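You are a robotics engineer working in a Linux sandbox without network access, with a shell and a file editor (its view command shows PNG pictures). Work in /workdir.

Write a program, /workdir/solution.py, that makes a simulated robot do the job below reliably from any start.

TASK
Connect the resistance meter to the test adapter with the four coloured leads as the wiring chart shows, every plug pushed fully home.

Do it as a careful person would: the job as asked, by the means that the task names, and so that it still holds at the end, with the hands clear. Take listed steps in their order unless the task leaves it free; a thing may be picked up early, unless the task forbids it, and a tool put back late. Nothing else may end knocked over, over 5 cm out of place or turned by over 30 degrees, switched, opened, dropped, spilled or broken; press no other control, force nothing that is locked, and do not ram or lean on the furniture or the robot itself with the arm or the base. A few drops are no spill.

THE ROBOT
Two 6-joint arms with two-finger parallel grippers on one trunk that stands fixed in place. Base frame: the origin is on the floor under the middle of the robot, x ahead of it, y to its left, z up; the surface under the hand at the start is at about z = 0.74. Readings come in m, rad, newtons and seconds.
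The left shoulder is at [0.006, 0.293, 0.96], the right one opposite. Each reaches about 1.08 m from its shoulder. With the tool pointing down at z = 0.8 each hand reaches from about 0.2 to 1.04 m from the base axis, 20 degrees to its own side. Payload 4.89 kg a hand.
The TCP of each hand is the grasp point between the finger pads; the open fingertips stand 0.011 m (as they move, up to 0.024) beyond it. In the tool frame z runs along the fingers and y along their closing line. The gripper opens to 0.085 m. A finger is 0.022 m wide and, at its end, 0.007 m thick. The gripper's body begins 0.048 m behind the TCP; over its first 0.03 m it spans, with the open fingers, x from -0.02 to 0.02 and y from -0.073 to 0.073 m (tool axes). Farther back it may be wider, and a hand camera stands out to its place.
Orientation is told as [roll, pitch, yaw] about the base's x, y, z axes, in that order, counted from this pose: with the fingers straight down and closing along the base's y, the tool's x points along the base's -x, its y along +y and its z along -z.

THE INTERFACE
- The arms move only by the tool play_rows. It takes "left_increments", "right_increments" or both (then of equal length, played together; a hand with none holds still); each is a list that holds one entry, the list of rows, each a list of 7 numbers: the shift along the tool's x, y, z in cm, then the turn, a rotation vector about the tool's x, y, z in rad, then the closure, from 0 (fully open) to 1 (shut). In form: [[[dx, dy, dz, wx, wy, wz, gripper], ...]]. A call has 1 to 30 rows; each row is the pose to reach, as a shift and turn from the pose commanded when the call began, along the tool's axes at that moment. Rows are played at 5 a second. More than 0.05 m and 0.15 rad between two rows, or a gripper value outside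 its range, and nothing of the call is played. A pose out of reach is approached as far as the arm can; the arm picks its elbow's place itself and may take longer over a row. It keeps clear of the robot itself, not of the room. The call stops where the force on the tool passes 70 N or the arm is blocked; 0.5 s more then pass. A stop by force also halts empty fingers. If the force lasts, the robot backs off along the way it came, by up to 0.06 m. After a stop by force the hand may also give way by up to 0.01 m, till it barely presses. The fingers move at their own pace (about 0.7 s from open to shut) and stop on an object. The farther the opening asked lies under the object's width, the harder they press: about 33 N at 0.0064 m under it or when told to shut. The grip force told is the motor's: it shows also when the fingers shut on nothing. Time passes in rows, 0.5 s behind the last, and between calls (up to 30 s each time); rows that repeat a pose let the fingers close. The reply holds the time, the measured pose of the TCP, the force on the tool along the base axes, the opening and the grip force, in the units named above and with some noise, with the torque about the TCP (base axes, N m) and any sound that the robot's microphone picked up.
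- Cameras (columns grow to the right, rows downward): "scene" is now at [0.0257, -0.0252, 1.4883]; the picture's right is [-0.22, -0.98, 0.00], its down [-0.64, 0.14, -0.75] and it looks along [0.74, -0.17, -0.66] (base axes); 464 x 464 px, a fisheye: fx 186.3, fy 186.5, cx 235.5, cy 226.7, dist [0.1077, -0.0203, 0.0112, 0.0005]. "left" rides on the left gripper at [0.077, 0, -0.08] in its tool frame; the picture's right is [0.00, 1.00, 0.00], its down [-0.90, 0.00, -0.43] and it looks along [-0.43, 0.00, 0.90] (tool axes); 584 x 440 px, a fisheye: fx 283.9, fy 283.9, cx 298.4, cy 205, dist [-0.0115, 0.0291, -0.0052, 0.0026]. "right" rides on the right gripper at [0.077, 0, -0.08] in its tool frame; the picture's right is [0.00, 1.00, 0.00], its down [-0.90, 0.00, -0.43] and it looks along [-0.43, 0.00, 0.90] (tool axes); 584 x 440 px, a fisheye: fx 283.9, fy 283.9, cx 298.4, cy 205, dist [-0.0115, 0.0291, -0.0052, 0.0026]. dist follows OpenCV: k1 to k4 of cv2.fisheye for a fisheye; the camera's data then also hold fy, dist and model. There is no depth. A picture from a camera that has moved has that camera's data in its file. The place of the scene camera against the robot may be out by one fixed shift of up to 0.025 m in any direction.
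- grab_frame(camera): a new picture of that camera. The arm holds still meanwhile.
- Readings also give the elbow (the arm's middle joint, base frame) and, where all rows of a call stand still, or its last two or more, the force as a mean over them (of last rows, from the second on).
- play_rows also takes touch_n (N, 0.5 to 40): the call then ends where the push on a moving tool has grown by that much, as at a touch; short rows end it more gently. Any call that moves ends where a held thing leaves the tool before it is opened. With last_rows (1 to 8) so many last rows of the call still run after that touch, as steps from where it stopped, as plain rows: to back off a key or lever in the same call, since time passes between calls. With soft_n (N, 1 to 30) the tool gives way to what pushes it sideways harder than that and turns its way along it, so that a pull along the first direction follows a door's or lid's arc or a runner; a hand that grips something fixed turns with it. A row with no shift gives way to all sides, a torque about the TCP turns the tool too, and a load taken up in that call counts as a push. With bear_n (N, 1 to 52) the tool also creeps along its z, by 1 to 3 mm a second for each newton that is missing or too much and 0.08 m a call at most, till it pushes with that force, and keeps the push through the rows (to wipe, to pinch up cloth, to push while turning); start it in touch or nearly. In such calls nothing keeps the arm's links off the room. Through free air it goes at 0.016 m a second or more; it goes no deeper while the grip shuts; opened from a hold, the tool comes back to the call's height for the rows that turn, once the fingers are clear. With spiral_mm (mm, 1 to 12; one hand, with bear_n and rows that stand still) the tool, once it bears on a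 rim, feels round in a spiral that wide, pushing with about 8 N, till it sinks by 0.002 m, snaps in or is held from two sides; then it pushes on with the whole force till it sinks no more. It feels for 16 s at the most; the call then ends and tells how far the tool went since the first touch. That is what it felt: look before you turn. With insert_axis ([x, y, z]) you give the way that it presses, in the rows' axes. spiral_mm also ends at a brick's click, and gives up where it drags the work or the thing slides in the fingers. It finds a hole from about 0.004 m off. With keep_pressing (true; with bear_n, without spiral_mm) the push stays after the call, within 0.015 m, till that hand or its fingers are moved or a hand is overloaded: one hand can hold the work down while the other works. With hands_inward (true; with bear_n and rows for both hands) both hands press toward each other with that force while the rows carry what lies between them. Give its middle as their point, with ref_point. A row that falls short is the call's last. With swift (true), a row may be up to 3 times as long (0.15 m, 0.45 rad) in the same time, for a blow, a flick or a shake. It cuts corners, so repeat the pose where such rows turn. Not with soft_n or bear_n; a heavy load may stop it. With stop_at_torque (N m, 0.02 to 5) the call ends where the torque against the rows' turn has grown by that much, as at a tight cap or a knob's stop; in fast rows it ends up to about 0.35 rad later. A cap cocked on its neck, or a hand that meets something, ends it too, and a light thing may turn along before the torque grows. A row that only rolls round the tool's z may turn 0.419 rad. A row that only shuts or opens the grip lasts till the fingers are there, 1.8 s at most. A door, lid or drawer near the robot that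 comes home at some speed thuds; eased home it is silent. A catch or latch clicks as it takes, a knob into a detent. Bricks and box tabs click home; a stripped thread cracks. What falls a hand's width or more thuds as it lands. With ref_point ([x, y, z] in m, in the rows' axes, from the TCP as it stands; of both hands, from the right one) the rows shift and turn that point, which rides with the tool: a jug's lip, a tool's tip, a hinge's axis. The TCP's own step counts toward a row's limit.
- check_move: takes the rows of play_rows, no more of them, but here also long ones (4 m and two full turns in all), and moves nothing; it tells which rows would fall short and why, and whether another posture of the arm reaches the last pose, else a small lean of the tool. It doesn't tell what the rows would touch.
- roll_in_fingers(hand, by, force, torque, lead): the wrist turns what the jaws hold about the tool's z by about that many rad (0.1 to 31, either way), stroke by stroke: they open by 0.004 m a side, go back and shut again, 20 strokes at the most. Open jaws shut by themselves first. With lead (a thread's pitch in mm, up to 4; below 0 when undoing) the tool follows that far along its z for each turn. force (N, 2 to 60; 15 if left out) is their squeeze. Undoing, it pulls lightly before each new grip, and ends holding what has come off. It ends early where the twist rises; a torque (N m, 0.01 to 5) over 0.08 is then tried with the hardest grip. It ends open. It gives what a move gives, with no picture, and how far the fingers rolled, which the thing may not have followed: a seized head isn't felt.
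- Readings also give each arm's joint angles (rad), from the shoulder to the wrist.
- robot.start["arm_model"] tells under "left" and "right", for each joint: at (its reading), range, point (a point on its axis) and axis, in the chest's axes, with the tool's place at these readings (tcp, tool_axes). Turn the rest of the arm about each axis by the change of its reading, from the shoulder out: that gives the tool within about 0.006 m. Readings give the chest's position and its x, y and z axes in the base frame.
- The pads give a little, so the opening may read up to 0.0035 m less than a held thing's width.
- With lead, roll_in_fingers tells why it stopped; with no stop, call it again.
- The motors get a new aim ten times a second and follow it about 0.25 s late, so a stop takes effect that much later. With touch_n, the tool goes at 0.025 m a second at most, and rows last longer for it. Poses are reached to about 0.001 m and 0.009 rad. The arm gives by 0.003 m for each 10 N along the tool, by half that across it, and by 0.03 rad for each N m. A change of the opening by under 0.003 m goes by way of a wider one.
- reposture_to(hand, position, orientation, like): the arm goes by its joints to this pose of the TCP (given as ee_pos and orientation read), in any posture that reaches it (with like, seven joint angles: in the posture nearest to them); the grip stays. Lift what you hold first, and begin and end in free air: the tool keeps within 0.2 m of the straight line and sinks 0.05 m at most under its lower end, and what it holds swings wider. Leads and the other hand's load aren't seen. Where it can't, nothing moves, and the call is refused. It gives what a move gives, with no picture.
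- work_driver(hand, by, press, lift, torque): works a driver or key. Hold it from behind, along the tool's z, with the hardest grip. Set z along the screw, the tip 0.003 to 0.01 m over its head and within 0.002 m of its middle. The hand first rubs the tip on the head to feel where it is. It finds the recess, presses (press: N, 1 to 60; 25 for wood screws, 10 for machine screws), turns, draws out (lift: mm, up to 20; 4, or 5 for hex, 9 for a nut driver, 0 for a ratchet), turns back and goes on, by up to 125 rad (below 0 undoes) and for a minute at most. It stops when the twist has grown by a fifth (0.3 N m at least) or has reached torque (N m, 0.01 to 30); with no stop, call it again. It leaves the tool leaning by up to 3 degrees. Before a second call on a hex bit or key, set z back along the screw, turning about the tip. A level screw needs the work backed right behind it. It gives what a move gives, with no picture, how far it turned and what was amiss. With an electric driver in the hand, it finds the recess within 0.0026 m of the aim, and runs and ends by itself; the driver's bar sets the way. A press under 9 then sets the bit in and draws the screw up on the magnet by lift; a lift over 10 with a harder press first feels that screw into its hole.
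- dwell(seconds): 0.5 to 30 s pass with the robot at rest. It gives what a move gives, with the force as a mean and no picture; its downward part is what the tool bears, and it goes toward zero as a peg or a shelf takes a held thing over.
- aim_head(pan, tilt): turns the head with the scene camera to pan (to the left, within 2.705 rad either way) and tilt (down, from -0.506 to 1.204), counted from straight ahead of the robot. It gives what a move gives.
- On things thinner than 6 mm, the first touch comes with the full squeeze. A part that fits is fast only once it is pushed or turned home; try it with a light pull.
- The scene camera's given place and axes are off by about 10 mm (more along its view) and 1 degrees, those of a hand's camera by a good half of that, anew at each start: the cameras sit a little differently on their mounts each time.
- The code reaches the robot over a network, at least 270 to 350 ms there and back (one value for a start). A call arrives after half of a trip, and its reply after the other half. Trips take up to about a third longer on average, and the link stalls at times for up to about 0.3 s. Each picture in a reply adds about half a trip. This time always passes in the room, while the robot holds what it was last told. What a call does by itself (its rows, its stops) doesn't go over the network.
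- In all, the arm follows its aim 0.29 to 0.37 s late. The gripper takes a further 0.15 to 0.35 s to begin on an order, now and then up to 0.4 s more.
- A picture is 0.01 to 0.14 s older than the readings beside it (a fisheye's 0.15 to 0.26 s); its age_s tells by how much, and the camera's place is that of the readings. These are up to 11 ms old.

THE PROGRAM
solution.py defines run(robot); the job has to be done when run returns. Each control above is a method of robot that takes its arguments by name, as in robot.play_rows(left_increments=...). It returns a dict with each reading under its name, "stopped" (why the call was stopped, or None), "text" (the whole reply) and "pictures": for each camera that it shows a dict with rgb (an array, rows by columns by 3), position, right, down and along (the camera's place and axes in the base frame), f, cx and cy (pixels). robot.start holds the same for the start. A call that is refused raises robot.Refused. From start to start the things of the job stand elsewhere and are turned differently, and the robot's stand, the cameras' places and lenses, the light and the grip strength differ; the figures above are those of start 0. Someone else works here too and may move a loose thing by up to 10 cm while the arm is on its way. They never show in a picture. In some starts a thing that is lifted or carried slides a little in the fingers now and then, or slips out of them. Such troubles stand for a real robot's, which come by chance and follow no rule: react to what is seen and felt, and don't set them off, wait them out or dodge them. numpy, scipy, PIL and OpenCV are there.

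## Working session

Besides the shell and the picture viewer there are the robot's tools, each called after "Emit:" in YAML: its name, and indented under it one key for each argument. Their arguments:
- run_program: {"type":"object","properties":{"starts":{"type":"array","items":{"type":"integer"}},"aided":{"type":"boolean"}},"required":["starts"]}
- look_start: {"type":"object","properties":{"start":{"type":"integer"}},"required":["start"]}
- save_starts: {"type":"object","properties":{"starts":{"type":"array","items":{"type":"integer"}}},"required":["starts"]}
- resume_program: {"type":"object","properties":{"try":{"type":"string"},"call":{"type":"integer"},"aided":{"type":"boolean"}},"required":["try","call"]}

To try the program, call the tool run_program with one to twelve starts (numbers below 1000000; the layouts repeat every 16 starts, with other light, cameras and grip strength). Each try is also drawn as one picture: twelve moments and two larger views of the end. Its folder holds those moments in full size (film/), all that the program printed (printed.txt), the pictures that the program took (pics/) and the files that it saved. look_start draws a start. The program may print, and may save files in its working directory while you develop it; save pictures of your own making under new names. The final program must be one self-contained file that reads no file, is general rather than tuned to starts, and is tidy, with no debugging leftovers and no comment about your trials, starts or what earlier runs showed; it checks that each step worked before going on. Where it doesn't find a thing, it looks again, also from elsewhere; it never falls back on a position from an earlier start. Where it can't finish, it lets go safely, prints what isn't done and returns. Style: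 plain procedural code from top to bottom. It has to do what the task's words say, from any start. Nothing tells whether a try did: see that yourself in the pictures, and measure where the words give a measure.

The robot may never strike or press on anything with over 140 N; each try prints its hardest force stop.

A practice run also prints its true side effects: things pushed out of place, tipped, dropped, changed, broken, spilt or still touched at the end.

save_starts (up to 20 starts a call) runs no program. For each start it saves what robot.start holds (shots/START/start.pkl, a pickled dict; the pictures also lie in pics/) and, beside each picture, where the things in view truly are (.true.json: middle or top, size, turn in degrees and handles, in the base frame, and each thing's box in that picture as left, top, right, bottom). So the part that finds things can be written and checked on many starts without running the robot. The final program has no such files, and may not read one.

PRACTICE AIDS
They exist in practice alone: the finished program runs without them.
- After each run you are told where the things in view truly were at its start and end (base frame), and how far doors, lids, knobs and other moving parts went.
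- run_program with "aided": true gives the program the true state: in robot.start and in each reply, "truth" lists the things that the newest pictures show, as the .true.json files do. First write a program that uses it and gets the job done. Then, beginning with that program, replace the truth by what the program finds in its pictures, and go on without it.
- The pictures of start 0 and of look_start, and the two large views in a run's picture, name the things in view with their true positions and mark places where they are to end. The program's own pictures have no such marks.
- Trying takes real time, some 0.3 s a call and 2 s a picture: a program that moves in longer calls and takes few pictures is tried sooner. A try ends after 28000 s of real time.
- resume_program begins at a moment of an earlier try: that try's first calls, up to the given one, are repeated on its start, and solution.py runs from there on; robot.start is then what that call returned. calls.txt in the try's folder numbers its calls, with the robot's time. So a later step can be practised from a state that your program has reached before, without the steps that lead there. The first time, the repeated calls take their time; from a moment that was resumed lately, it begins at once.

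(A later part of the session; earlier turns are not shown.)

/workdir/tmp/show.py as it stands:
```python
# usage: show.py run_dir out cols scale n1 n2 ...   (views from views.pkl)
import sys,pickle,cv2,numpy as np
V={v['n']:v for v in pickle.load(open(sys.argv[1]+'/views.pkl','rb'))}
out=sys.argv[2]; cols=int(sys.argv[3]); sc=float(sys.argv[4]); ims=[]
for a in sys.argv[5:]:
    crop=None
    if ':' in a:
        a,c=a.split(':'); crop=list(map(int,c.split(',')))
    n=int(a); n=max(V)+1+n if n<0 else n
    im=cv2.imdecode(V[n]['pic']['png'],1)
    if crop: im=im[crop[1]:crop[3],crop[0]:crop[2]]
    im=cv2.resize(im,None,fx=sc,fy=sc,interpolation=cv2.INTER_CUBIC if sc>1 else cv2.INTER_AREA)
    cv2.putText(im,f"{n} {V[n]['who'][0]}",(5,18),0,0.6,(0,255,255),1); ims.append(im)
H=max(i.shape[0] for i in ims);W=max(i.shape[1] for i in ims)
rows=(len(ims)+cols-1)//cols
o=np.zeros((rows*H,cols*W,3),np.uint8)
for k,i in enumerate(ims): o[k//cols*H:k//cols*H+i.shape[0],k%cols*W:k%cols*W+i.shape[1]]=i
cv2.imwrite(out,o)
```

View /workdir/tmp/a.png

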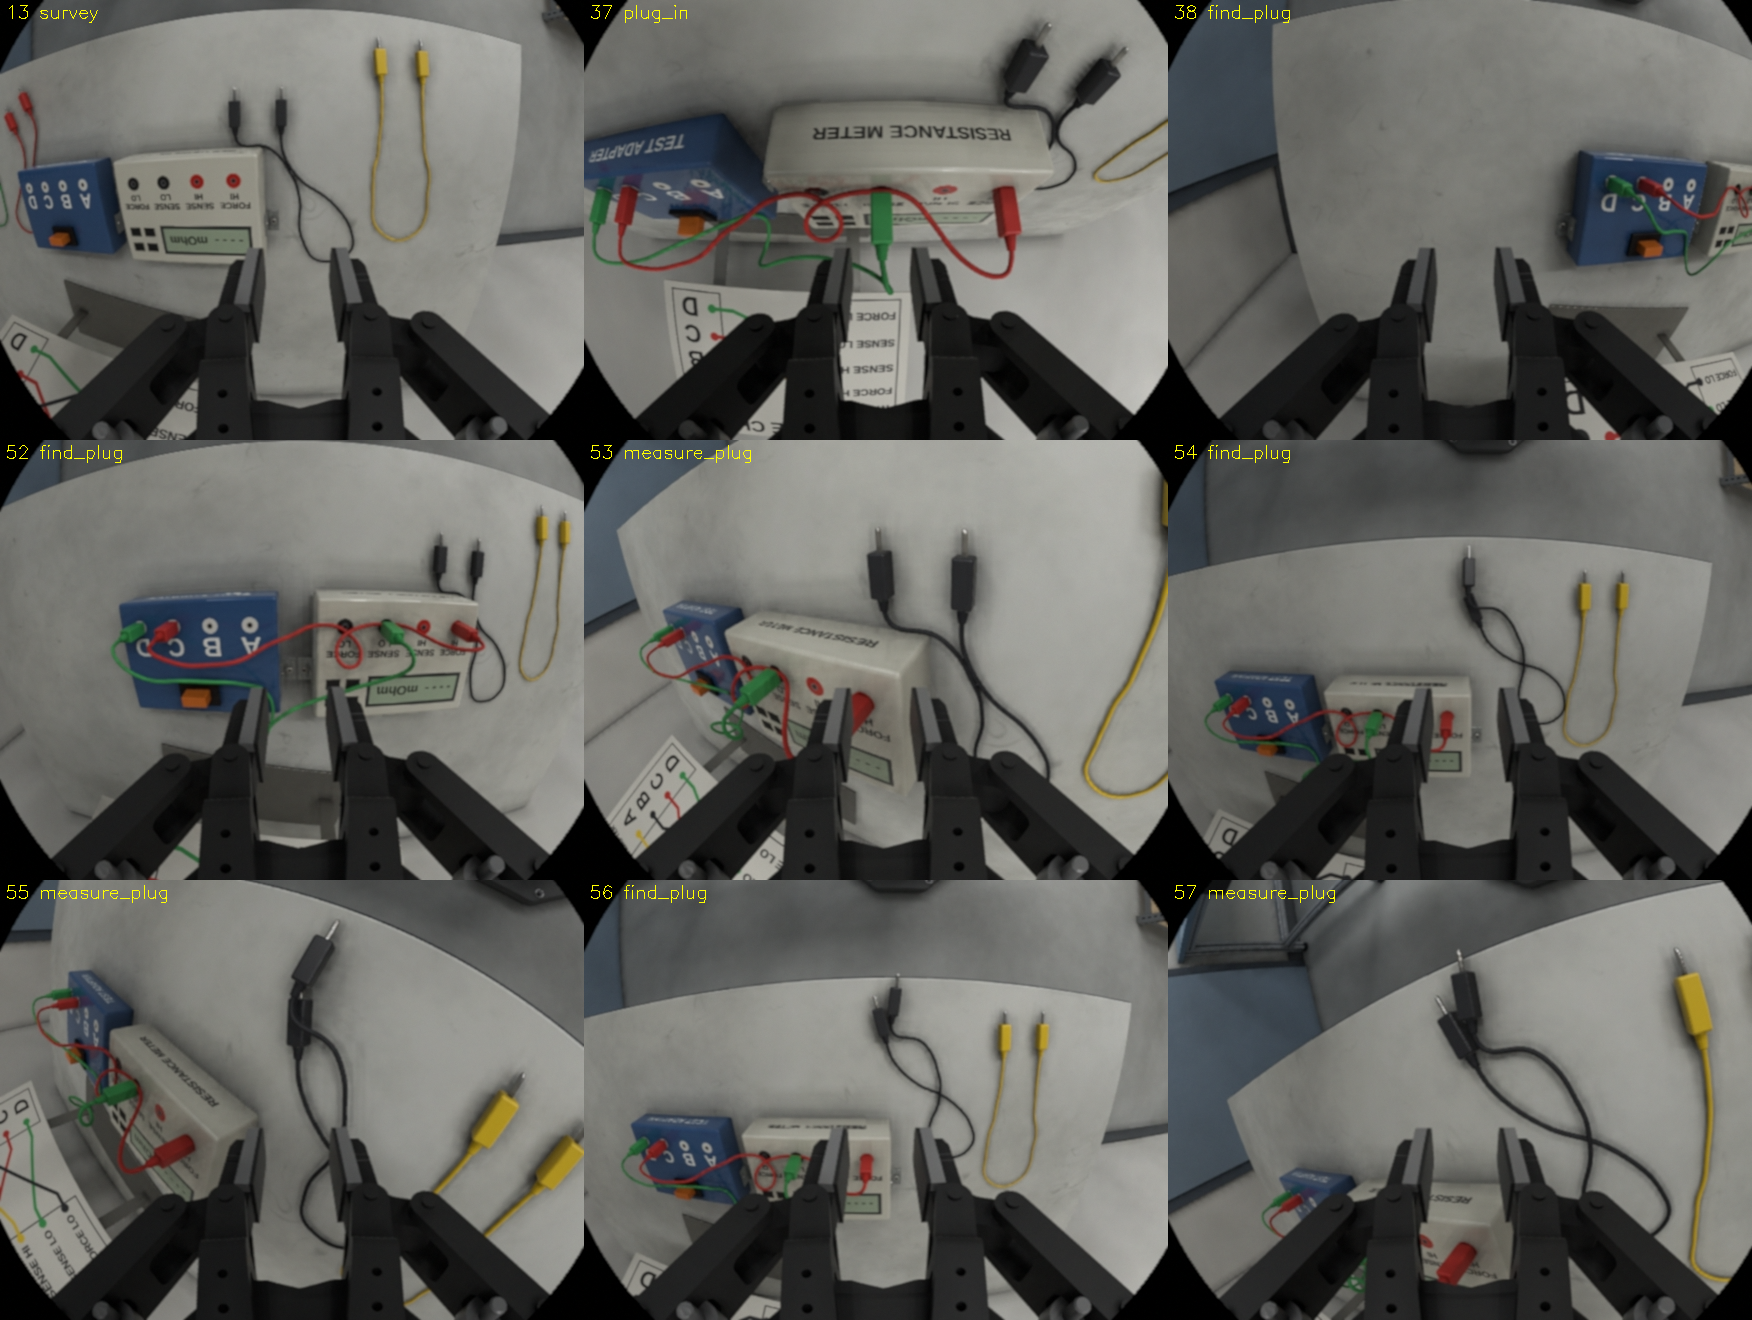

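```bash
cd /workdir && grep -v "   play" runs/006_start0/log.txt | grep -v "view . \(find_plug\|measure_plug\|locate\|calib\)" | grep -v "find_plug  ->" | cut -c1-210 | sed -n '28,110p'
```

```text
[ 166.3 v29] measure_plug (right, ., <green [ 790.  -616.1  747.8] a[-98.  18.   0.] m0.04>) -> <green [ 790.2 -615.8  747.8] a[-99.  17.   0.] m0.10> 
[ 166.3 v29] free_spot  -> ([ 665.  -605.8  768.3], rpy[ 0.  0. -0.]) 
[ 174.4 v29] pick (right, <green [ 790.2 -615.8  747.8] a[-99.  17.   0.] m0.10>, ([ 790.2 -615.8  768.3], rpy[ 0.   0.  -9.6]), 0.0300) -> <green [ 0.7 -0.  21.4] a[100.  -0.   0.] m0.00> 
[ 183.5 v29] lay_down (right, ([ 665.  -605.8  768.3], rpy[ 0.  0. -0.])) -> None 
[ 183.5 v29] fetch (right, ., <green [ 790.2 -615.8  747.8] a[-99.  17.   0.] m0.10>) -> None 
[ 189.8 v31] measure_plug (right, ., <green [ 665.7 -605.9  747.8] a[-100.    1.    0.] m0.04>) -> <green [ 665.8 -606.   747.8] a[-100.    1.    0.] m0.10> 
[ 198.5 v31] pick (right, <green [ 665.8 -606.   747.8] a[-100.    1.    0.] m0.10>, ([ 677.6 -606.1  768.9], rpy[ 0.  45.  -0.5]), 0.0300) -> <green [-7.6 -0.  22.9] a[71. -0. 70.] m0.00> 
[ 198.5 v32]    view r plug_in drift [0.4 0.  0.4] HELD true-belief(a,s,n) [-0.3 -0.1 -1.2] tilt 90 believed 90
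[ 207.3 v32] bring_over (7) -> None 
[ 207.3 v33]    view r plug_in drift [0.3 0.3 0.6] HELD true-belief(a,s,n) [ 0.6  0.6 -0.4] tilt 0 believed 0
[ 213.7 v33] push_home (7) -> -0.0001 
[ 213.7 v34]    view r plug_in drift [0.3 0.3 0.7] HELD true-belief(a,s,n) [-0.   0.5 -0.3] tilt 2 believed 3
[ 217.7 v35]    view r plug_in drift [0.2 0.5 0.5] 
[ 217.7 v35] plug_in (<green [ 665.8 -606.   747.8] a[-100.    1.    0.] m0.10>, ([ 677.6 -606.1  768.9], rpy[ 0.  45.  -0.5]), 7) -> None 
[ 226.1 v37] measure_plug (right, ., <green [ 796.2 -699.9  747.8] a[-44. -90.   0.] m0.05>) -> <green [ 797.  -700.1  745.1] a[-42. -91.  -8.] m0.04> 
[ 226.1 v37] free_spot  -> ([ 666.9 -630.8  771. ], rpy[-0.   4.7 -0. ]) 
[ 233.8 v37] pick (right, <green [ 797.  -700.1  745.1] a[-42. -91.  -8.] m0.04>, ([ 797.  -700.1  768.3], rpy[ 0.   0.  64.1]), 0.0300) -> <green [ 0.6  0.  23.1] a[100.  -0.   8.] m0.00> 
[ 243.9 v37] lay_down (right, ([ 666.9 -630.8  771. ], rpy[-0.   4.7 -0. ])) -> None 
[ 243.9 v37] fetch (right, ., <green [ 797.  -700.1  745.1] a[-42. -91.  -8.] m0.04>) -> None 
[ 249.7 v39] measure_plug (right, ., <green [ 664.2 -618.9  747.8] a[-94. -33.   0.] m0.04>) -> <green [ 664.2 -618.7  747.8] a[-94. -34.   0.] m0.09> 
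[ 258.0 v39] pick (right, <green [ 664.2 -618.7  747.8] a[-94. -34.   0.] m0.09>, ([ 675.3 -614.8  768.9], rpy[-0.  45.  19.6]), 0.0300) -> <green [-7.  0. 24.] a[71. -0. 71.] m0.00> 
[ 258.0 v40]    view r plug_in drift [ 0.3 -0.2  0.3] HELD true-belief(a,s,n) [ 0.8 -0.1 -1.1] tilt 90 believed 90
[ 269.9 v40] bring_over (2) -> None 
[ 269.9 v41]    view r plug_in drift [0.6 0.3 0.7] HELD true-belief(a,s,n) [ 1.  -0.1 -0.3] tilt 3 believed 0
[ 276.3 v41] push_home (2) -> 0.0026 
[ 276.3 v42]    view r plug_in drift [0.4 0.3 0.7] HELD true-belief(a,s,n) [0.5 0.4 0.2] tilt 2 believed 5
[ 276.3 v42] plug_in TROUBLE the green plug stays 2.6 mm out of SENSE LO
[ 278.1 v42] free_spot  -> ([ 676.2 -251.7  769.8], rpy[ 0. 45. 20.]) 
[ 288.8 v42] lay_down (right, ([ 676.2 -251.7  769.8], rpy[ 0. 45. 20.])) -> None 
[ 290.3 v42] recover (.) -> None 
[ 296.6 v44] measure_plug (right, ., <green [ 665.9 -247.8  747.8] a[-95. -33.   0.] m0.05>) -> <green [ 666.4 -247.7  747.8] a[-95. -31.   0.] m0.11> 
[ 305.3 v44] pick (right, <green [ 666.4 -247.7  747.8] a[-95. -31.   0.] m0.11>, ([ 677.6 -244.   768.9], rpy[ 0.  45.  18.1]), 0.0300) -> <green [-7.6  0.  21.7] a[71.  0. 70.] m0.00> 
[ 305.3 v45]    view r plug_in drift [0.3 0.3 0.3] HELD true-belief(a,s,n) [ 0.7  0.1 -1.1] tilt 90 believed 90
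[ 315.5 v45] bring_over (2) -> None 
[ 315.5 v46]    view r plug_in drift [0.6 0.1 0.7] HELD true-belief(a,s,n) [1.5 0.  0.4] tilt 3 believed 0
[ 321.6 v46] push_home (2) -> 0.0011 
[ 321.6 v47]    view r plug_in drift [0.3 0.2 0.5] HELD true-belief(a,s,n) [ 0.9  0.2 -0.3] tilt 0 believed 4
[ 325.6 v48]    view r plug_in drift [0.5 0.3 0.6] 
[ 325.6 v48] plug_in (<green [ 666.4 -247.7  747.8] a[-95. -31.   0.] m0.11>, ([ 677.6 -244.   768.9], rpy[ 0.  45.  18.1]), 2) -> None 
[ 335.4 v50] measure_plug (right, ., <black [ 826.2 -211.9  747.8] a[100.   4.   0.] m0.34>) -> None 
[ 337.9 v51] measure_plug (right, ., <black [ 892.4 -210.6  747.8] a[-99. -13.   0.] m0.35>) -> None 
[ 348.8 v53] measure_plug (right, ., <black [ 825.2 -211.2  747.8] a[100.   3.   0.] m0.34>) -> None 
[ 357.0 v55] measure_plug (right, ., <black [ 876.2 -443.9  747.8] a[-100.   -3.    0.] m0.25>) -> None 
[ 364.8 v57] measure_plug (right, ., <black [ 838.1 -217.7  747.8] a[100.  -9.   0.] m0.15>) -> None 
[ 369.0 v58] measure_plug (right, ., <black [741.8 -30.9 747.8] a[-81.  59.   0.] m0.31>) -> <black [741.4 -30.4 746.9] a[-83.  56.   8.] m0.13> 
[ 369.0 v58] free_spot  -> ([638.8 -86.  770.6], rpy[  0.  -19.1  40. ]) 
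[ 378.5 v58] pick (right, <black [741.4 -30.4 746.9] a[-83.  56.   8.] m0.13>, ([736.5 -26.8 770.3], rpy[  0.  -14.3 -35.9]), 0.0300) -> <black [ 0.5  0.  23.8] a[ 94.  -0. -33.] m0.00> 
[ 389.5 v58] lay_down (right, ([638.8 -86.  770.6], rpy[  0.  -19.1  40. ])) -> None 
[ 389.5 v58] fetch (right, ., <black [741.4 -30.4 746.9] a[-83.  56.   8.] m0.13>) -> None 
[ 396.3 v60] measure_plug (right, ., <black [637.9 -83.1 747.8] a[-96. -27.   0.] m0.11>) -> <black [638.2 -83.9 747.8] a[-95. -30.   0.] m0.15> 
[ 404.8 v60] pick (right, <black [638.2 -83.9 747.8] a[-95. -30.   0.] m0.15>, ([649.5 -80.4 768.9], rpy[-0.  45.  17.4]), 0.0300) -> <black [-7.4  0.  23.9] a[71.  0. 71.] m0.00> 
[ 404.8 v61]    view r plug_in drift [0.3 0.1 0.7] HELD true-belief(a,s,n) [ 1.5 -0.4 -1.5] tilt 91 believed 90
[ 413.8 v61] bring_over (5) -> None 
[ 413.8 v62]    view r plug_in drift [0.2 0.3 0.7] HELD true-belief(a,s,n) [2.9 0.5 0.7] tilt 6 believed 0
[ 419.5 v62] push_home (5) -> 0.0044 
[ 419.5 v63]    view r plug_in drift [ 0.4 -0.2  0.3] HELD true-belief(a,s,n) [2.9 0.3 0.9] tilt 1 believed 5
[ 419.5 v63] plug_in TROUBLE the black plug stays 4.4 mm out of B
[ 421.4 v63] free_spot  -> ([ 676.6 -280.8  770. ], rpy[-0.  44.9 -0. ]) 
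[ 432.1 v63] lay_down (right, ([ 676.6 -280.8  770. ], rpy[-0.  44.9 -0. ])) -> None 
[ 433.6 v63] recover (.) -> None 
[ 441.4 v65] measure_plug (right, ., <black [628.9 -32.8 747.8] a[25. 97.  0.] m0.20>) -> <black [629.4 -29.8 743.5] a[27. 96. -7.] m0.18> 
[ 441.4 v65] free_spot  -> ([646.2  -7.  772.6], rpy[  0.   -4.1 140. ]) 
[ 449.5 v65] pick (right, <black [629.4 -29.8 743.5] a[27. 96. -7.] m0.18>, ([629.4 -29.8 768.3], rpy[ 0.   0.  75.1]), 0.0300) -> <black [ 0.   0.  24.7] a[-100.   -0.    7.] m0.00> 
[ 459.4 v65] lay_down (right, ([646.2  -7.  772.6], rpy[  0.   -4.1 140. ])) -> None 
[ 459.4 v65] fetch (right, ., <black [629.4 -29.8 743.5] a[27. 96. -7.] m0.18>) -> None 
[ 471.7 v67] measure_plug (right, ., <black [643.9  -5.6 747.8] a[ -0. 100.   0.] m0.12>) -> <black [644.9  -5.3 742.7] a[  2.  99. -11.] m0.10> 
[ 471.7 v67] free_spot  -> ([653.1 -48.9 772.4], rpy[-0.   6.3 40. ]) 
[ 480.3 v67] pick (right, <black [644.9  -5.3 742.7] a[  2.  99. -11.] m0.10>, ([644.8 -13.3 768.3], rpy[  0.    0.  -89.9]), 0.0300) -> <black [ 7.6 -0.  26. ] a[99.  0. 11.] m0.00> 
[ 491.7 v67] lay_down (right, ([653.1 -48.9 772.4], rpy[-0.   6.3 40. ])) -> None 
[ 491.7 v67] fetch (right, ., <black [644.9  -5.3 742.7] a[  2.  99. -11.] m0.10>) -> None 
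[ 497.9 v69] measure_plug (right, ., <black [610.  -50.2 747.8] a[-94.  34.   0.] m0.16>) -> <black [609.4 -49.9 747.8] a[-94.  33.   0.] m0.18> 
[ 506.4 v69] pick (right, <black [609.4 -49.9 747.8] a[-94.  33.   0.] m0.18>, ([620.6 -53.8 768.9], rpy[ -0.   45.  -19.4]), 0.0300) -> <black [-6.3  0.  22.9] a[71.  0. 71.] m0.00> 
[ 506.4 v70]    view r plug_in drift [ 0.5 -0.1  0.6] HELD true-belief(a,s,n) [ 1.7 -0.1 -1.4] tilt 90 believed 90
[ 516.6 v70] bring_over (5) -> None 
[ 516.6 v71]    view r plug_in drift [0.4 0.3 0.6] HELD true-belief(a,s,n) [ 1.4  0.2 -0.2] tilt 2 believed 0
[ 521.5 v71] push_home (5) -> 0.0066 
[ 521.5 v72]    view r plug_in drift [0.4 0.4 0.8] HELD true-belief(a,s,n) [ 1.8  0.7 -0.8] tilt 1 believed 3
[ 521.5 v72] plug_in TROUBLE the black plug stays 6.6 mm out of B
[ 523.3 v72] free_spot  -> ([ 676.  -326.8  768.5], rpy[ 0. 45. 20.]) 
[ 535.3 v72] lay_down (right, ([ 676.  -326.8  768.5], rpy[ 0. 45. 20.])) -> None 
[ 536.8 v72] recover (.) -> None 
[ 544.6 v74] measure_plug (right, ., <black [ 652.4 -276.9  747.8] a[-19.  98.   0.] m0.10>) -> <black [ 653.1 -277.   747.8] a[-19.  98.   0.] m0.18> 
[ 553.1 v74] pick (right, <black [ 653.1 -277.   747.8] a[-19.  98.   0.] m0.18>, ([ 655.3 -288.6  768.9], rpy[  0.   45.  -79.2]), 0.0300) -> <black [-5.2 -0.  23.5] a[71.  0. 71.] m0.00> 
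```

```bash
cd /workdir && python3 tmp/show.py runs/006_start0 tmp/a.png 3 1 41 43 44 61 62 63 71 72 -1
```

```text
(no output)
```

View /workdir/tmp/a.png

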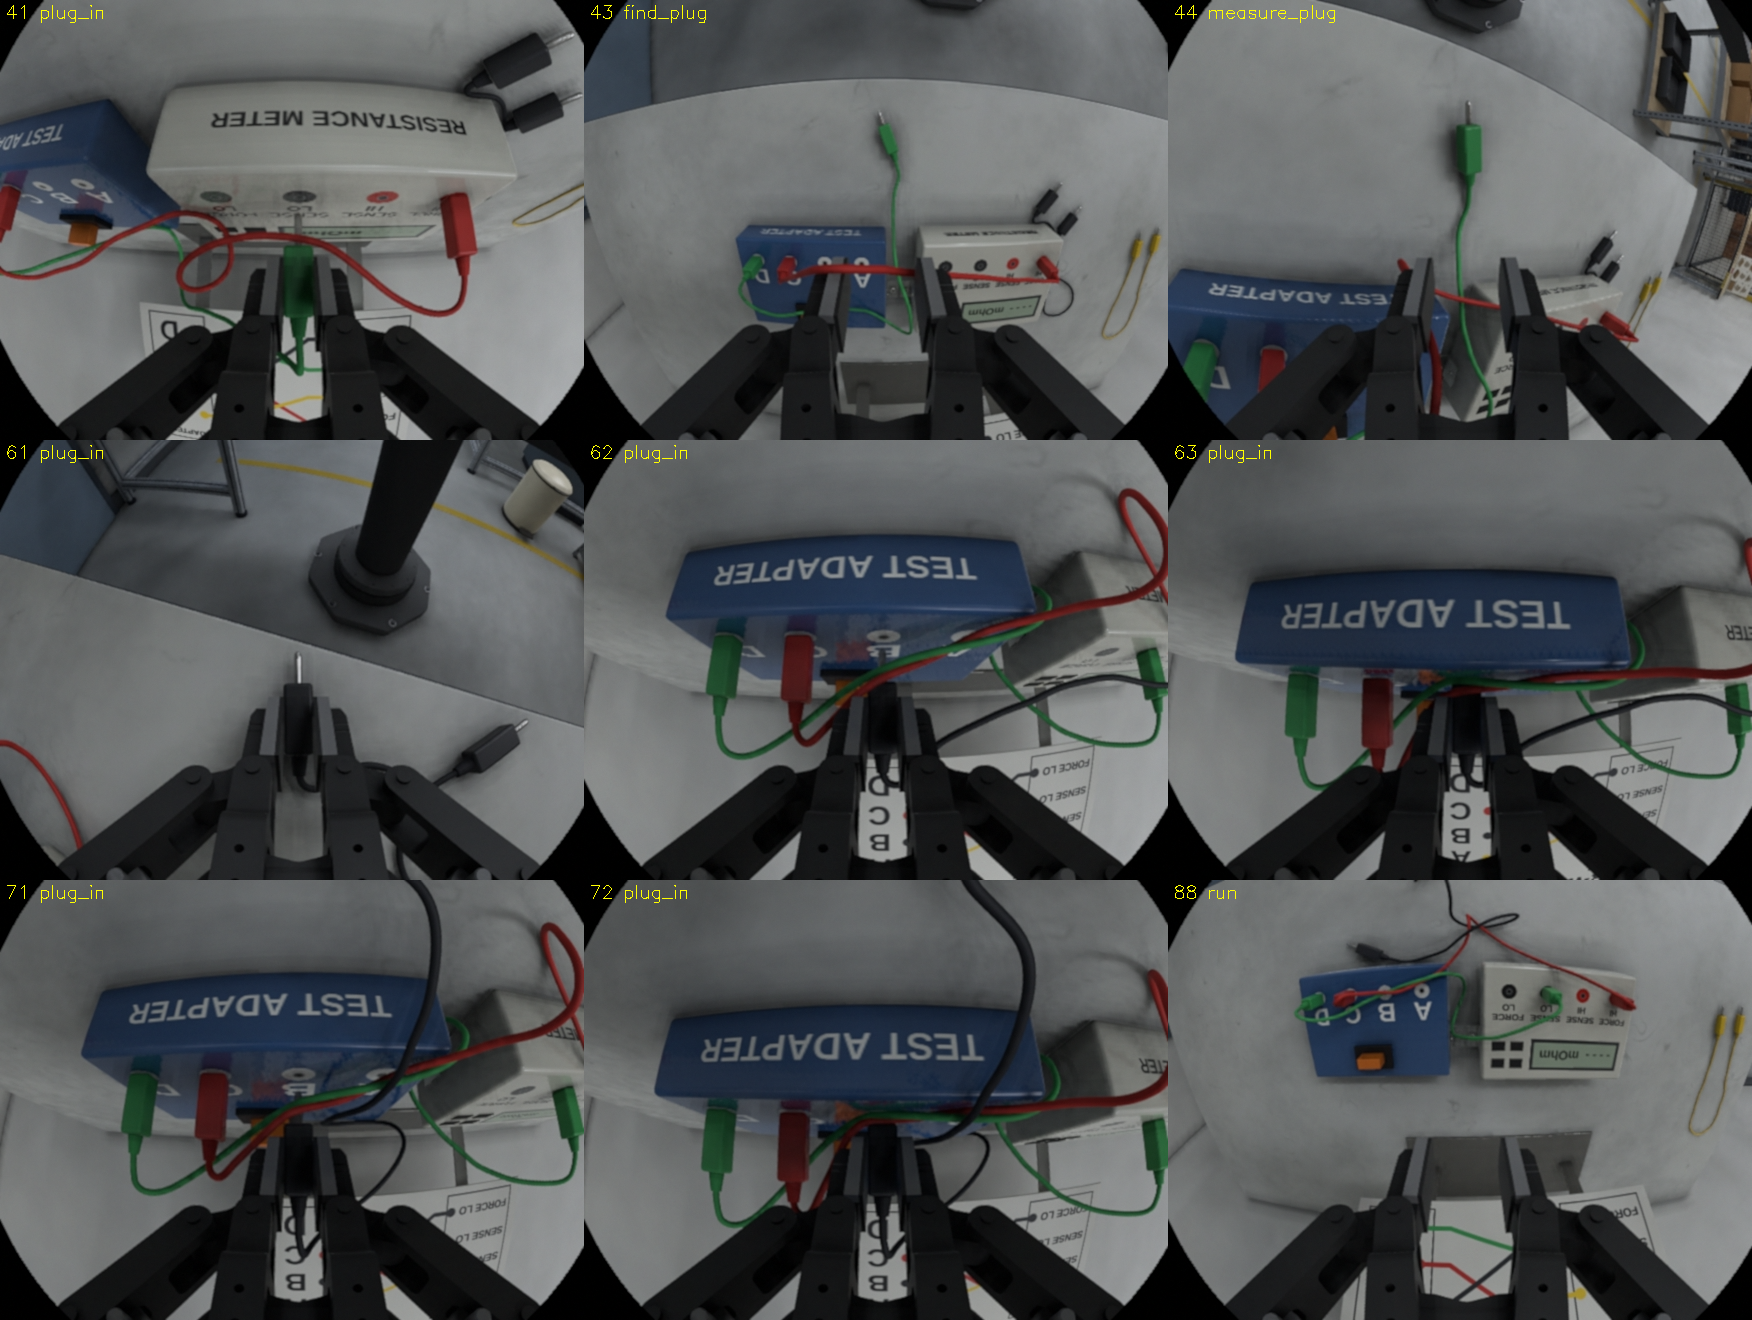

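```bash
cd /workdir; grep -v "   play" runs/006_start1/log.txt | grep -v "view . \(find_plug\|measure_plug\|locate\|calib\)" | grep -v "find_plug  ->\|-> None $\|plug_in drift" | cut -c1-200 | sed -n '14,50p'; echo; grep -v "   play" runs/006_start4/log.txt | grep -v "view . \(find_plug\|measure_plug\|locate\|calib\)" | grep -v "find_plug  ->\|-> None $" | cut -c1-200 | tail -n 28
```

```text
[ 121.7 v23] pick (right, <red [ 658.  -528.5  747.6] a[-100.    2.    0.] m0.10>, ([ 669.8 -528.8  768.7], rpy[ 0.  45.  -1.3]), 0.0300) -> <red [-6.5 -0.  22.9] a[70. -0. 71.] m0.00> 
[ 144.1 v25] push_home (0) -> 0.0015 
[ 157.8 v29] measure_plug (right, ., <green [ 779.1 -535.6  747.6] a[-16. -99.   0.] m0.08>) -> <green [ 781.  -535.3  740.8] a[-12. -99. -10.] m0.04> 
[ 157.8 v29] fetch TROUBLE there is no way to grip the green plug
[ 169.9 v31] measure_plug (right, ., <green [ 778.9 -535.2  747.6] a[-16. -99.   0.] m0.05>) -> <green [ 779.7 -535.1  743.5] a[-14. -99.  -7.] m0.05> 
[ 169.9 v31] free_spot  -> ([ 666.5 -481.2  772.2], rpy[  0.    4.1 -20. ]) 
[ 177.8 v31] pick (right, <green [ 779.7 -535.1  743.5] a[-14. -99.  -7.] m0.05>, ([ 779.7 -535.1  768.1], rpy[ 0.   0.  81.4]), 0.0300) -> <green [ 0.3  0.  23.3] a[100.  -0.   7.] m0.00> 
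[ 195.2 v33] measure_plug (right, ., <green [ 666.7 -483.3  747.6] a[-100.  -10.    0.] m0.05>) -> <green [ 665.6 -483.3  747.6] a[-99. -11.   0.] m0.11> 
[ 203.6 v33] pick (right, <green [ 665.6 -483.3  747.6] a[-99. -11.   0.] m0.11>, ([ 677.3 -482.   768.7], rpy[ 0.  45.   6.3]), 0.0300) -> <green [-6.  -0.  23.1] a[71. -0. 71.] m0.00> 
[ 216.9 v35] push_home (7) -> 0.0011 
[ 228.7 v39] measure_plug (right, ., <green [ 691.8 -533.8  747.6] a[-26. -97.   0.] m0.05>) -> <green [ 691.4 -533.8  747.6] a[-25. -97.   0.] m0.13> 
[ 237.0 v39] pick (right, <green [ 691.4 -533.8  747.6] a[-25. -97.   0.] m0.13>, ([ 694.4 -522.4  768.7], rpy[ 0.  45.  75.3]), 0.0300) -> <green [-6.8  0.  23.2] a[71. -0. 71.] m0.00> 
[ 255.1 v41] push_home (2) -> 0.0009 
[ 266.3 v45] measure_plug (right, ., <black [688.4 -18.8 747.6] a[-100.    0.    0.] m0.19>) -> <black [688.1 -19.4 745.1] a[-100.   -0.   -5.] m0.14> 
[ 266.3 v45] free_spot  -> ([ 646.2 -129.9  770.7], rpy[-0.   2.8 40. ]) 
[ 274.8 v45] pick (right, <black [688.1 -19.4 745.1] a[-100.   -0.   -5.] m0.14>, ([688.1 -19.4 768.1], rpy[ 0.   0.  -0.2]), 0.0300) -> <black [ 0.2  0.  22.1] a[100.  -0.   5.] m0.00> 
[ 301.3 v50] measure_plug (right, ., <black [ 809.4 -390.8  747.6] a[100.  -9.   0.] m0.33>) -> <black [ 818.2 -381.7  721.6] a[ 99. -11.  -7.] m0.28> 
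[ 301.3 v50] fetch TROUBLE there is no way to grip the black plug
[ 409.6 v73] find_plug TROUBLE no loose black plug was found
[ 522.0 v97] find_plug TROUBLE no loose black plug was found
[ 531.0 v99] measure_plug (right, ., <black [ 839.8 -168.3  747.6] a[100.  -7.   0.] m0.20>) -> <black [ 844.2 -167.4  736. ] a[ 96.  -2. -28.] m0.24> 
[ 531.0 v99] fetch TROUBLE there is no way to grip the black plug
[ 589.6 v113] measure_plug (right, ., <black [ 876.  -395.9  747.6] a[-100.    3.    0.] m0.30>) -> <black [ 874.3 -402.5  755.6] a[-99.  -6.  12.] m0.27> 
[ 589.6 v113] fetch TROUBLE there is no way to grip the black plug
[ 623.6 v122] measure_plug (right, ., <black [ 836.4 -393.7  747.6] a[-100.    1.    0.] m0.41>) -> <black [ 845.  -388.   731.2] a[100.  -6.  -1.] m0.28> 
[ 623.6 v122] fetch TROUBLE there is no way to grip the black plug
[ 739.3 v147] find_plug TROUBLE no loose black plug was found
[ 748.2 v148]    view r run drift [0.1 0.3 0.9] 
[ 748.2 v148] END {6: 'red', 0: 'red', 7: 'green', 2: 'green'}

[ 422.4 v61]    view r plug_in drift [ 0.  -0.1  0.6] HELD true-belief(a,s,n) [1.4 0.1 1.3] tilt 3 believed 0
[ 429.8 v61] push_home (5) -> 0.0031 
[ 429.8 v62]    view r plug_in drift [-0.2  0.1  1. ] HELD true-belief(a,s,n) [ 1.1 -0.   1.7] tilt 0 believed 3
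[ 429.8 v62] plug_in TROUBLE the black plug stays 3.1 mm out of B
[ 431.8 v62] free_spot  -> ([ 677.  -330.8  771.1], rpy[ 0. 44. -0.]) 
[ 450.6 v64] measure_plug (right, ., <black [ 675.2 -335.5  747.6] a[-94.  35.   0.] m0.16>) -> <black [ 675.1 -335.4  747.6] a[-94.  34.   0.] m0.16> 
[ 450.6 v64] free_spot  -> ([ 664.7 -330.8  768.1], rpy[ 0.  0. -0.]) 
[ 459.0 v64] pick (right, <black [ 675.1 -335.4  747.6] a[-94.  34.   0.] m0.16>, ([ 675.1 -335.4  768.1], rpy[  0.    0.  -19.7]), 0.0300) -> <black [-0.3 -0.  20.4] a[100.  -0.   0.] m0.00> 
[ 473.9 v66] measure_plug (right, ., <black [ 671.2 -333.7  747.6] a[-96.  28.   0.] m0.14>) -> <black [ 670.3 -333.4  747.6] a[-96.  28.   0.] m0.17> 
[ 473.9 v66] free_spot  -> ([ 664.7 -330.8  768.1], rpy[ 0.  0. -0.]) 
[ 482.1 v66] pick (right, <black [ 670.3 -333.4  747.6] a[-96.  28.   0.] m0.17>, ([ 670.3 -333.4  768.1], rpy[  0.    0.  -16.3]), 0.0300) -> <black [-0.3 -0.  20. ] a[100.   0.   0.] m0.00> 
[ 497.4 v68] measure_plug (right, ., <black [ 670.3 -333.   747.6] a[-96.  28.   0.] m0.14>) -> <black [ 669.7 -332.7  747.6] a[-96.  29.   0.] m0.17> 
[ 497.4 v68] free_spot  -> ([ 664.7 -330.8  768.1], rpy[ 0.  0. -0.]) 
[ 505.7 v68] pick (right, <black [ 669.7 -332.7  747.6] a[-96.  29.   0.] m0.17>, ([ 669.7 -332.7  768.1], rpy[  0.    0.  -16.6]), 0.0300) -> <black [ 0.3  0.  20.4] a[100.  -0.  -0.] m0.00> 
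[ 521.0 v70] measure_plug (right, ., <black [ 670.4 -334.2  747.6] a[-95.  31.   0.] m0.15>) -> <black [ 670.4 -334.   747.6] a[-95.  31.   0.] m0.18> 
[ 521.0 v70] free_spot  -> ([ 664.7 -330.8  768.1], rpy[ 0.  0. -0.]) 
[ 529.4 v70] pick (right, <black [ 670.4 -334.   747.6] a[-95.  31.   0.] m0.18>, ([ 670.4 -334.   768.1], rpy[  0.   0. -18.]), 0.0300) -> <black [-0.  -0.  20.1] a[100.   0.   0.] m0.00> 
[ 544.1 v72] measure_plug (right, ., <black [ 669.4 -333.6  747.6] a[-96.  29.   0.] m0.15>) -> <black [ 669.1 -333.1  747.6] a[-96.  29.   0.] m0.17> 
[ 544.1 v72] free_spot  -> ([ 664.7 -330.8  768.1], rpy[ 0.  0. -0.]) 
[ 552.3 v72] pick (right, <black [ 669.1 -333.1  747.6] a[-96.  29.   0.] m0.17>, ([ 669.1 -333.1  768.1], rpy[  0.    0.  -16.8]), 0.0300) -> <black [ 0.  -0.  19.9] a[100.  -0.   0.] m0.00> 
[ 567.3 v74] measure_plug (right, ., <black [ 670.9 -333.8  747.6] a[-96.  28.   0.] m0.14>) -> <black [ 669.9 -333.3  747.6] a[-96.  29.   0.] m0.17> 
[ 567.3 v74] free_spot  -> ([ 664.7 -330.8  768.1], rpy[ 0.  0. -0.]) 
[ 575.5 v74] pick (right, <black [ 669.9 -333.3  747.6] a[-96.  29.   0.] m0.17>, ([ 669.9 -333.3  768.1], rpy[  0.    0.  -16.6]), 0.0300) -> <black [ 0.5 -0.  21. ] a[100.  -0.   0.] m0.00> 
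[ 590.4 v76] measure_plug (right, ., <black [ 670.3 -333.5  747.6] a[-96.  29.   0.] m0.14>) -> <black [ 669.5 -333.1  747.6] a[-95.  30.   0.] m0.16> 
[ 590.4 v76] free_spot  -> ([ 664.7 -330.8  768.1], rpy[ 0.  0. -0.]) 
[ 598.7 v76] pick (right, <black [ 669.5 -333.1  747.6] a[-95.  30.   0.] m0.16>, ([ 669.5 -333.1  768.1], rpy[  0.    0.  -17.6]), 0.0300) -> <black [-0.5  0.  20.8] a[100.   0.  -0.] m0.00> 
[ 614.1 v77]    view r run drift [-0.5 -0.1  0.6] 
[ 614.1 v77] END {6: 'red', 0: 'red', 7: 'green', 2: 'green', 3: 'black'}
```

```bash
cd /workdir && python3 tmp/show.py runs/006_start1 tmp/a1.png 3 1 28 44 45 46 47 48; python3 tmp/show.py runs/006_start4 tmp/a2.png 3 1 57 58 63; python3 -c "
import cv2,numpy as np
cv2.imwrite('tmp/a.png',np.vstack([cv2.imread('tmp/a1.png'),cv2.imread('tmp/a2.png')]))"; grep -A14 "free_spot  -> (\[ 646.2 -129.9" runs/006_start1/log.txt | cut -c1-220; ls -la --time-style=full-iso runs/006_start*/log.txt runs/006_start0/solution.py 2>/dev/null
```

```text
[ 266.3 v45] free_spot  -> ([ 646.2 -129.9  770.7], rpy[-0.   2.8 40. ]) 
[ 269.8 v45]    play r 5 {} ([688.1 -19.4 818.1], rpy[ 0.   0.  -0.2]) err [ 0.5 -0.6 -0.6] [ 2.   5.  -0.2] F [-0.6, -0.2, 0.4] gap 0.0298  
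[ 271.2 v45]    play r 2 {} ([688.1 -19.4 786.1], rpy[ 0.   0.  -0.2]) err [-0.1 -0.5 -0.5] [ 2.   5.  -0.2] F [0.5, -0.3, 0.1] gap 0.0298  
[ 273.1 v45]    play r 5 {'touch_n': 5.0} ([688.1 -19.4 768.1], rpy[ 0.   0.  -0.2]) err [ 0.2 -0.5 -1.1] [ 2.   5.  -0.2] F [-0.1, -0.1, 0.2] gap 0.0298  
[ 274.8 v45]    play r 2 {} ([688.1 -19.4 768.1], rpy[ 0.   0.  -0.2]) err [ 0.3 -0.5 -0.9] [ 2.   5.  -0.2] F [-1.1, -0.5, 0.7] gap 0.0138  
[ 274.8 v45] pick (right, <black [688.1 -19.4 745.1] a[-100.   -0.   -5.] m0.14>, ([688.1 -19.4 768.1], rpy[ 0.   0.  -0.2]), 0.0300) -> <black [ 0.2  0.  22.1] a[100.  -0.   5.] m0.00> 
[ 276.1 v45]    play r 2 {} ([688.1 -19.4 818.1], rpy[ 0.   0.  -0.2]) err [ 0.  -0.6 -0.6] [ 1.   7.  -0.2] F [0.7, 0.2, -1.0] gap 0.0138  
[ 278.8 v45]    play r 9 {} ([ 646.2 -129.9  784.7], rpy[-0.   2.8 40. ]) err [ 0.9  0.  -0.5] [-2.   7.   0.1] F [0.7, 0.2, 0.1] gap 0.0138  
[ 280.7 v45]    play r 5 {'touch_n': 2.5} ([ 646.2 -129.9  768.7], rpy[-0.   2.8 40. ]) err [ 0.7  0.2 -0.4] [-2.   7.   0.1] F [0.3, 0.3, -1.3] gap 0.0138  
[ 282.4 v45]    play r 2 {} ([ 646.2 -129.9  768.7], rpy[-0.   2.8 40. ]) err [ 0.8  0.2 -0.2] [-2.   7.   0.1] F [-0.3, -0.1, 0.0] gap 0.03  
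[ 283.9 v45]    play r 3 {} ([ 646.2 -129.9  818.7], rpy[-0.   2.8 40. ]) err [-0.1  0.1  0. ] [-0.   3.   0.1] F [0.4, -0.1, 0.2] gap 0.0297  
[ 283.9 v45] lay_down (right, ([ 646.2 -129.9  770.7], rpy[-0.   2.8 40. ])) -> None 
[ 283.9 v45] fetch (right, ., <black [688.1 -19.4 745.1] a[-100.   -0.   -5.] m0.14>) -> None 
[ 286.3 v45]    play r 7 {} ([ 681.4 -130.6  987.3], rpy[-0.   5.7 -0. ]) err [ 0.5 -0.6  0.6] [-2.  1.  0.] F [-1.3, -0.5, 0.5] gap 0.0297  ['heard: thud, thud']
[ 286.3 v46]    view r find_plug drift [-0.2  0.7  0.3] 
-rw-r--r-- 1 agent agent 53103 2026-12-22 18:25:45.755089734 +0000 runs/006_start0/log.txt
-rw-r--r-- 1 agent agent 54437 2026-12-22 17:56:56.771979385 +0000 runs/006_start0/solution.py
-rw-r--r-- 1 agent agent 49600 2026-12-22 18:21:32.857863947 +0000 runs/006_start1/log.txt
-rw-r--r-- 1 agent agent 56590 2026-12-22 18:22:49.337860513 +0000 runs/006_start2/log.txt
-rw-r--r-- 1 agent agent 52059 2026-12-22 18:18:32.785872034 +0000 runs/006_start4/log.txt
```

View /workdir/tmp/a.png

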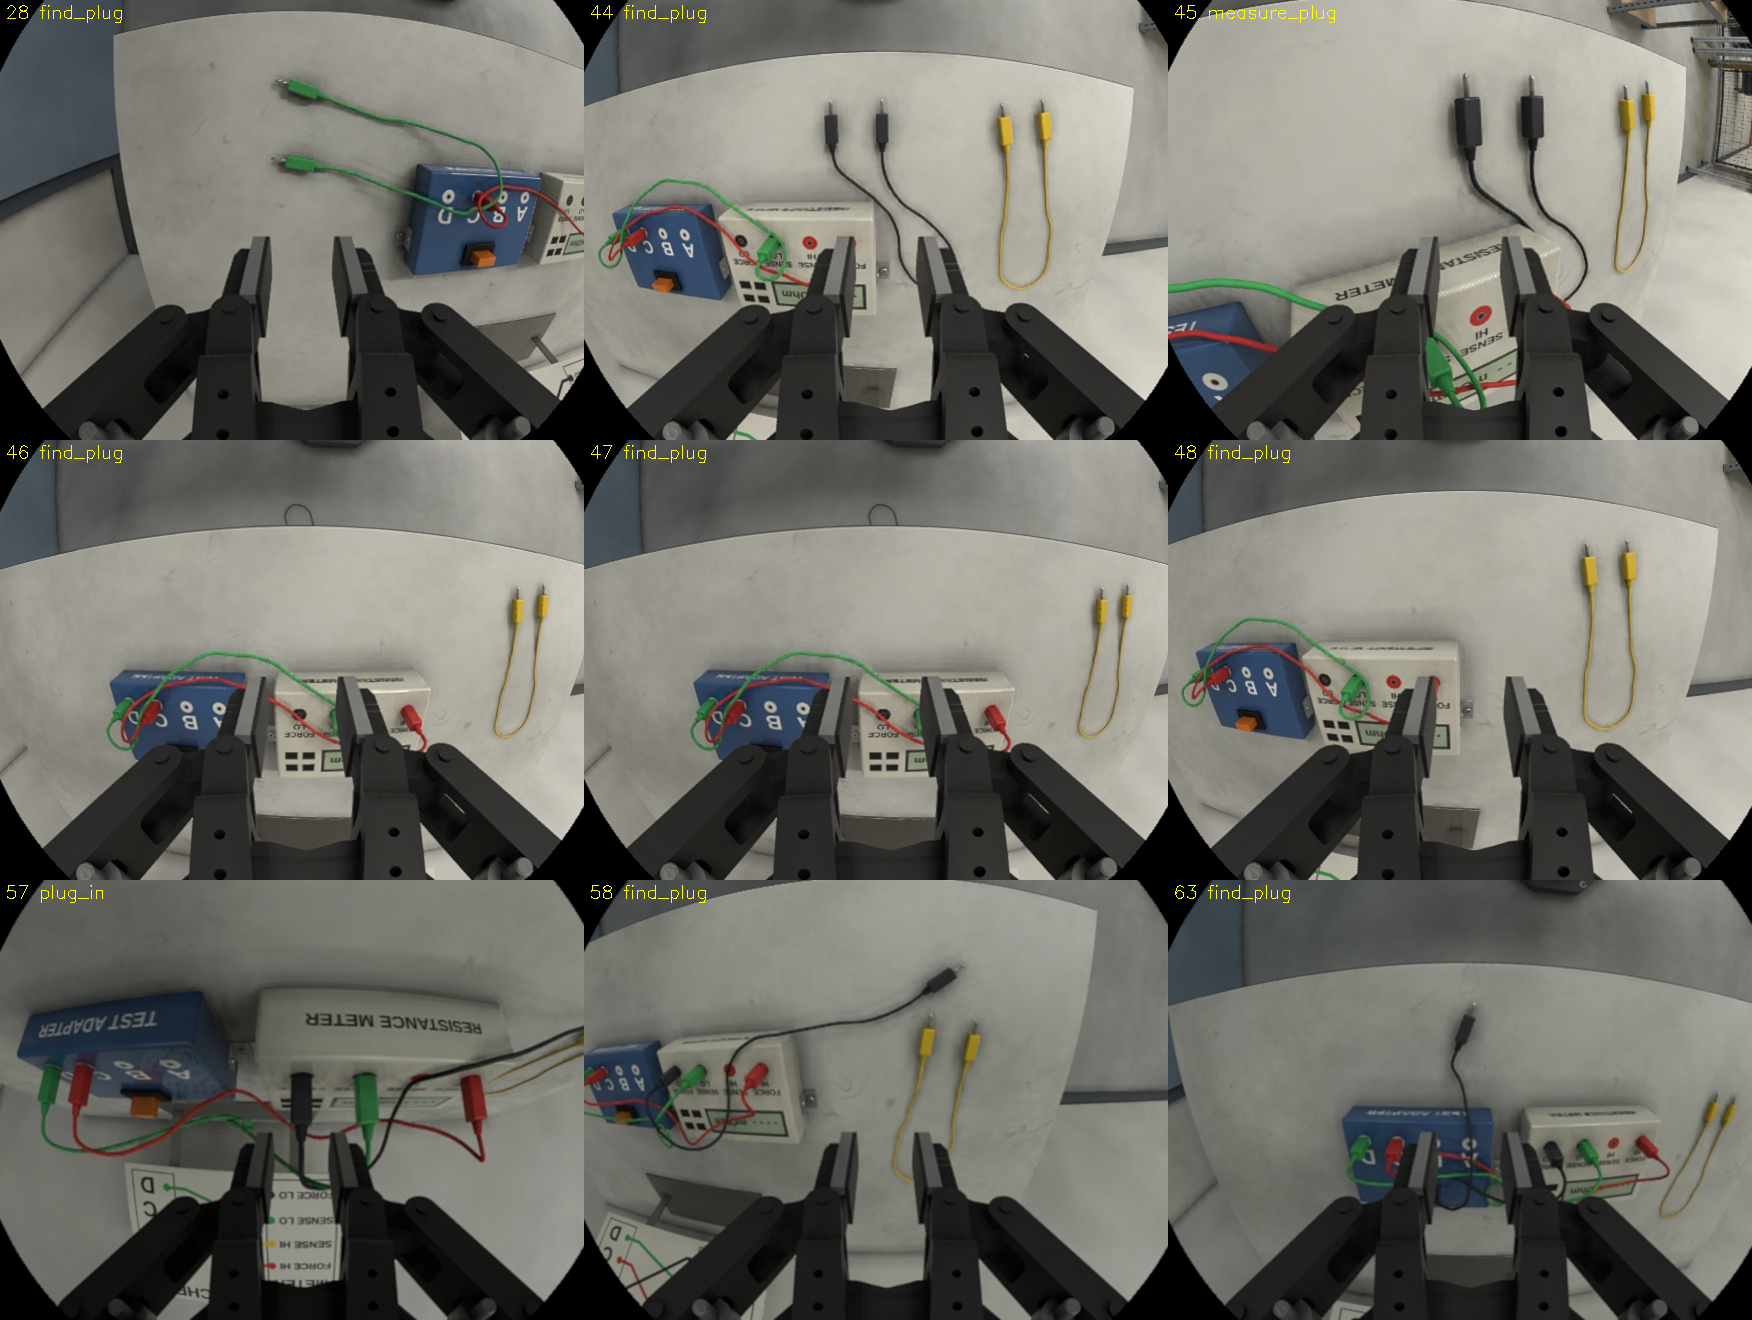

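```bash
cd /workdir && sed -n '44,62p' runs/006_start2/calls.txt | cut -c1-160; python3 - <<'EOF'
import pickle,numpy as np
for s in (0,1,2,4):
    V=pickle.load(open(f'/workdir/runs/006_start{s}/views.pkl','rb'))
    for v in V:
        if v['who'][0]=='plug_in' and v['held'] is None:
            print(s,v['n'],[(t['name'][:3],t['centre'][1],t['centre'][2],t['tilt']) for t in v['truth'] if 'plug' in t['name'] and t['centre'][2]>0.79])
    print(V[-1]['sockets'][[0,3,4,7]].round(4).tolist())
print([t for t in V[-1]['truth'] if 'red' in t['name']])
EOF
```

```text
44 98.0 s play_rows
45 98.3 s grab_frame
46 101.4 s play_rows
47 101.9 s grab_frame
48 106.6 s play_rows
49 106.9 s grab_frame
50 109.9 s play_rows
51 111.5 s play_rows
52 113.5 s play_rows
53 115.7 s play_rows
54 116.0 s grab_frame
55 123.5 s play_rows
56 127.6 s play_rows
57 127.9 s grab_frame
58 134.1 s play_rows
59 134.6 s grab_frame
60 136.6 s play_rows
61 138.6 s play_rows
62 139.0 s grab_frame
0 21 [('red', -0.367, 0.799, 0)]
0 27 [('red', -0.367, 0.799, 0), ('red', -0.049, 0.809, 0)]
0 35 [('red', -0.367, 0.799, 0), ('red', -0.049, 0.809, 0), ('gre', -0.411, 0.799, 1)]
0 48 [('red', -0.367, 0.799, 0), ('red', -0.049, 0.809, 1), ('gre', -0.411, 0.799, 0), ('gre', -0.137, 0.809, 0)]
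[[0.8049, -0.0491, 0.7958], [0.8049, -0.1809, 0.7958], [0.8049, -0.2791, 0.7859], [0.805, -0.4108, 0.7859]]
1 21 [('red', -0.317, 0.799, 0)]
1 27 [('red', -0.317, 0.799, 0), ('red', 0.001, 0.809, 1)]
1 37 [('red', -0.317, 0.799, 0), ('red', 0.001, 0.809, 0), ('gre', -0.361, 0.799, 1)]
1 43 [('red', -0.317, 0.799, 0), ('red', 0.001, 0.809, 0), ('gre', -0.087, 0.809, 1), ('gre', -0.361, 0.799, 1)]
[[0.8056, 0.0017, 0.7956], [0.8051, -0.1306, 0.7956], [0.805, -0.2288, 0.7857], [0.8048, -0.3606, 0.7857]]
2 19 [('red', -0.417, 0.799, 1)]
2 25 [('red', -0.417, 0.799, 0), ('red', -0.099, 0.809, 0)]
2 31 [('red', -0.417, 0.799, 0), ('red', -0.099, 0.809, 0), ('gre', -0.461, 0.799, 1)]
2 37 [('red', -0.417, 0.799, 0), ('red', -0.099, 0.809, 0), ('gre', -0.461, 0.799, 0), ('gre', -0.187, 0.811, 1)]
[[0.8048, -0.0995, 0.7955], [0.8046, -0.2313, 0.7955], [0.8046, -0.3294, 0.7854], [0.8045, -0.4612, 0.7854]]
4 27 [('red', -0.417, 0.799, 0)]
4 35 [('red', -0.417, 0.799, 0), ('red', -0.099, 0.809, 0)]
4 41 [('red', -0.417, 0.799, 0), ('red', -0.099, 0.809, 0), ('gre', -0.461, 0.799, 1)]
4 49 [('red', -0.417, 0.799, 0), ('red', -0.099, 0.809, 0), ('gre', -0.461, 0.799, 0), ('gre', -0.187, 0.809, 0)]
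4 57 [('red', -0.417, 0.799, 0), ('red', -0.099, 0.809, 0), ('gre', -0.461, 0.799, 0), ('gre', -0.187, 0.809, 0), ('bla', -0.231, 0.809, 0)]
[[0.8045, -0.0988, 0.7956], [0.8045, -0.2308, 0.7956], [0.8047, -0.3288, 0.7856], [0.8048, -0.4608, 0.7856]]
[{'name': 'red lead', 'centre': [0.847, -0.246, 0.818], 'corners': [[0.835, -0.097, 0.841], [0.805, -0.096, 0.855], [0.805, -0.417, 0.827], [0.806, -0.417, 0.836]], 'top_z': 0.859}, {'name': 'red plug', 'centre': [0.805, -0.417, 0.799], 'size': [0.014, 0.014, 0.061], 'yaw': -90.0, 'tilt': 0, 'foot_top_z': [0.768, 0.829]}, {'name': 'red plug', 'centre': [0.805, -0.099, 0.809], 'size': [0.014, 0.014, 0.061], 'yaw': -1.0, 'tilt': 0, 'foot_top_z': [0.778, 0.839]}]
```

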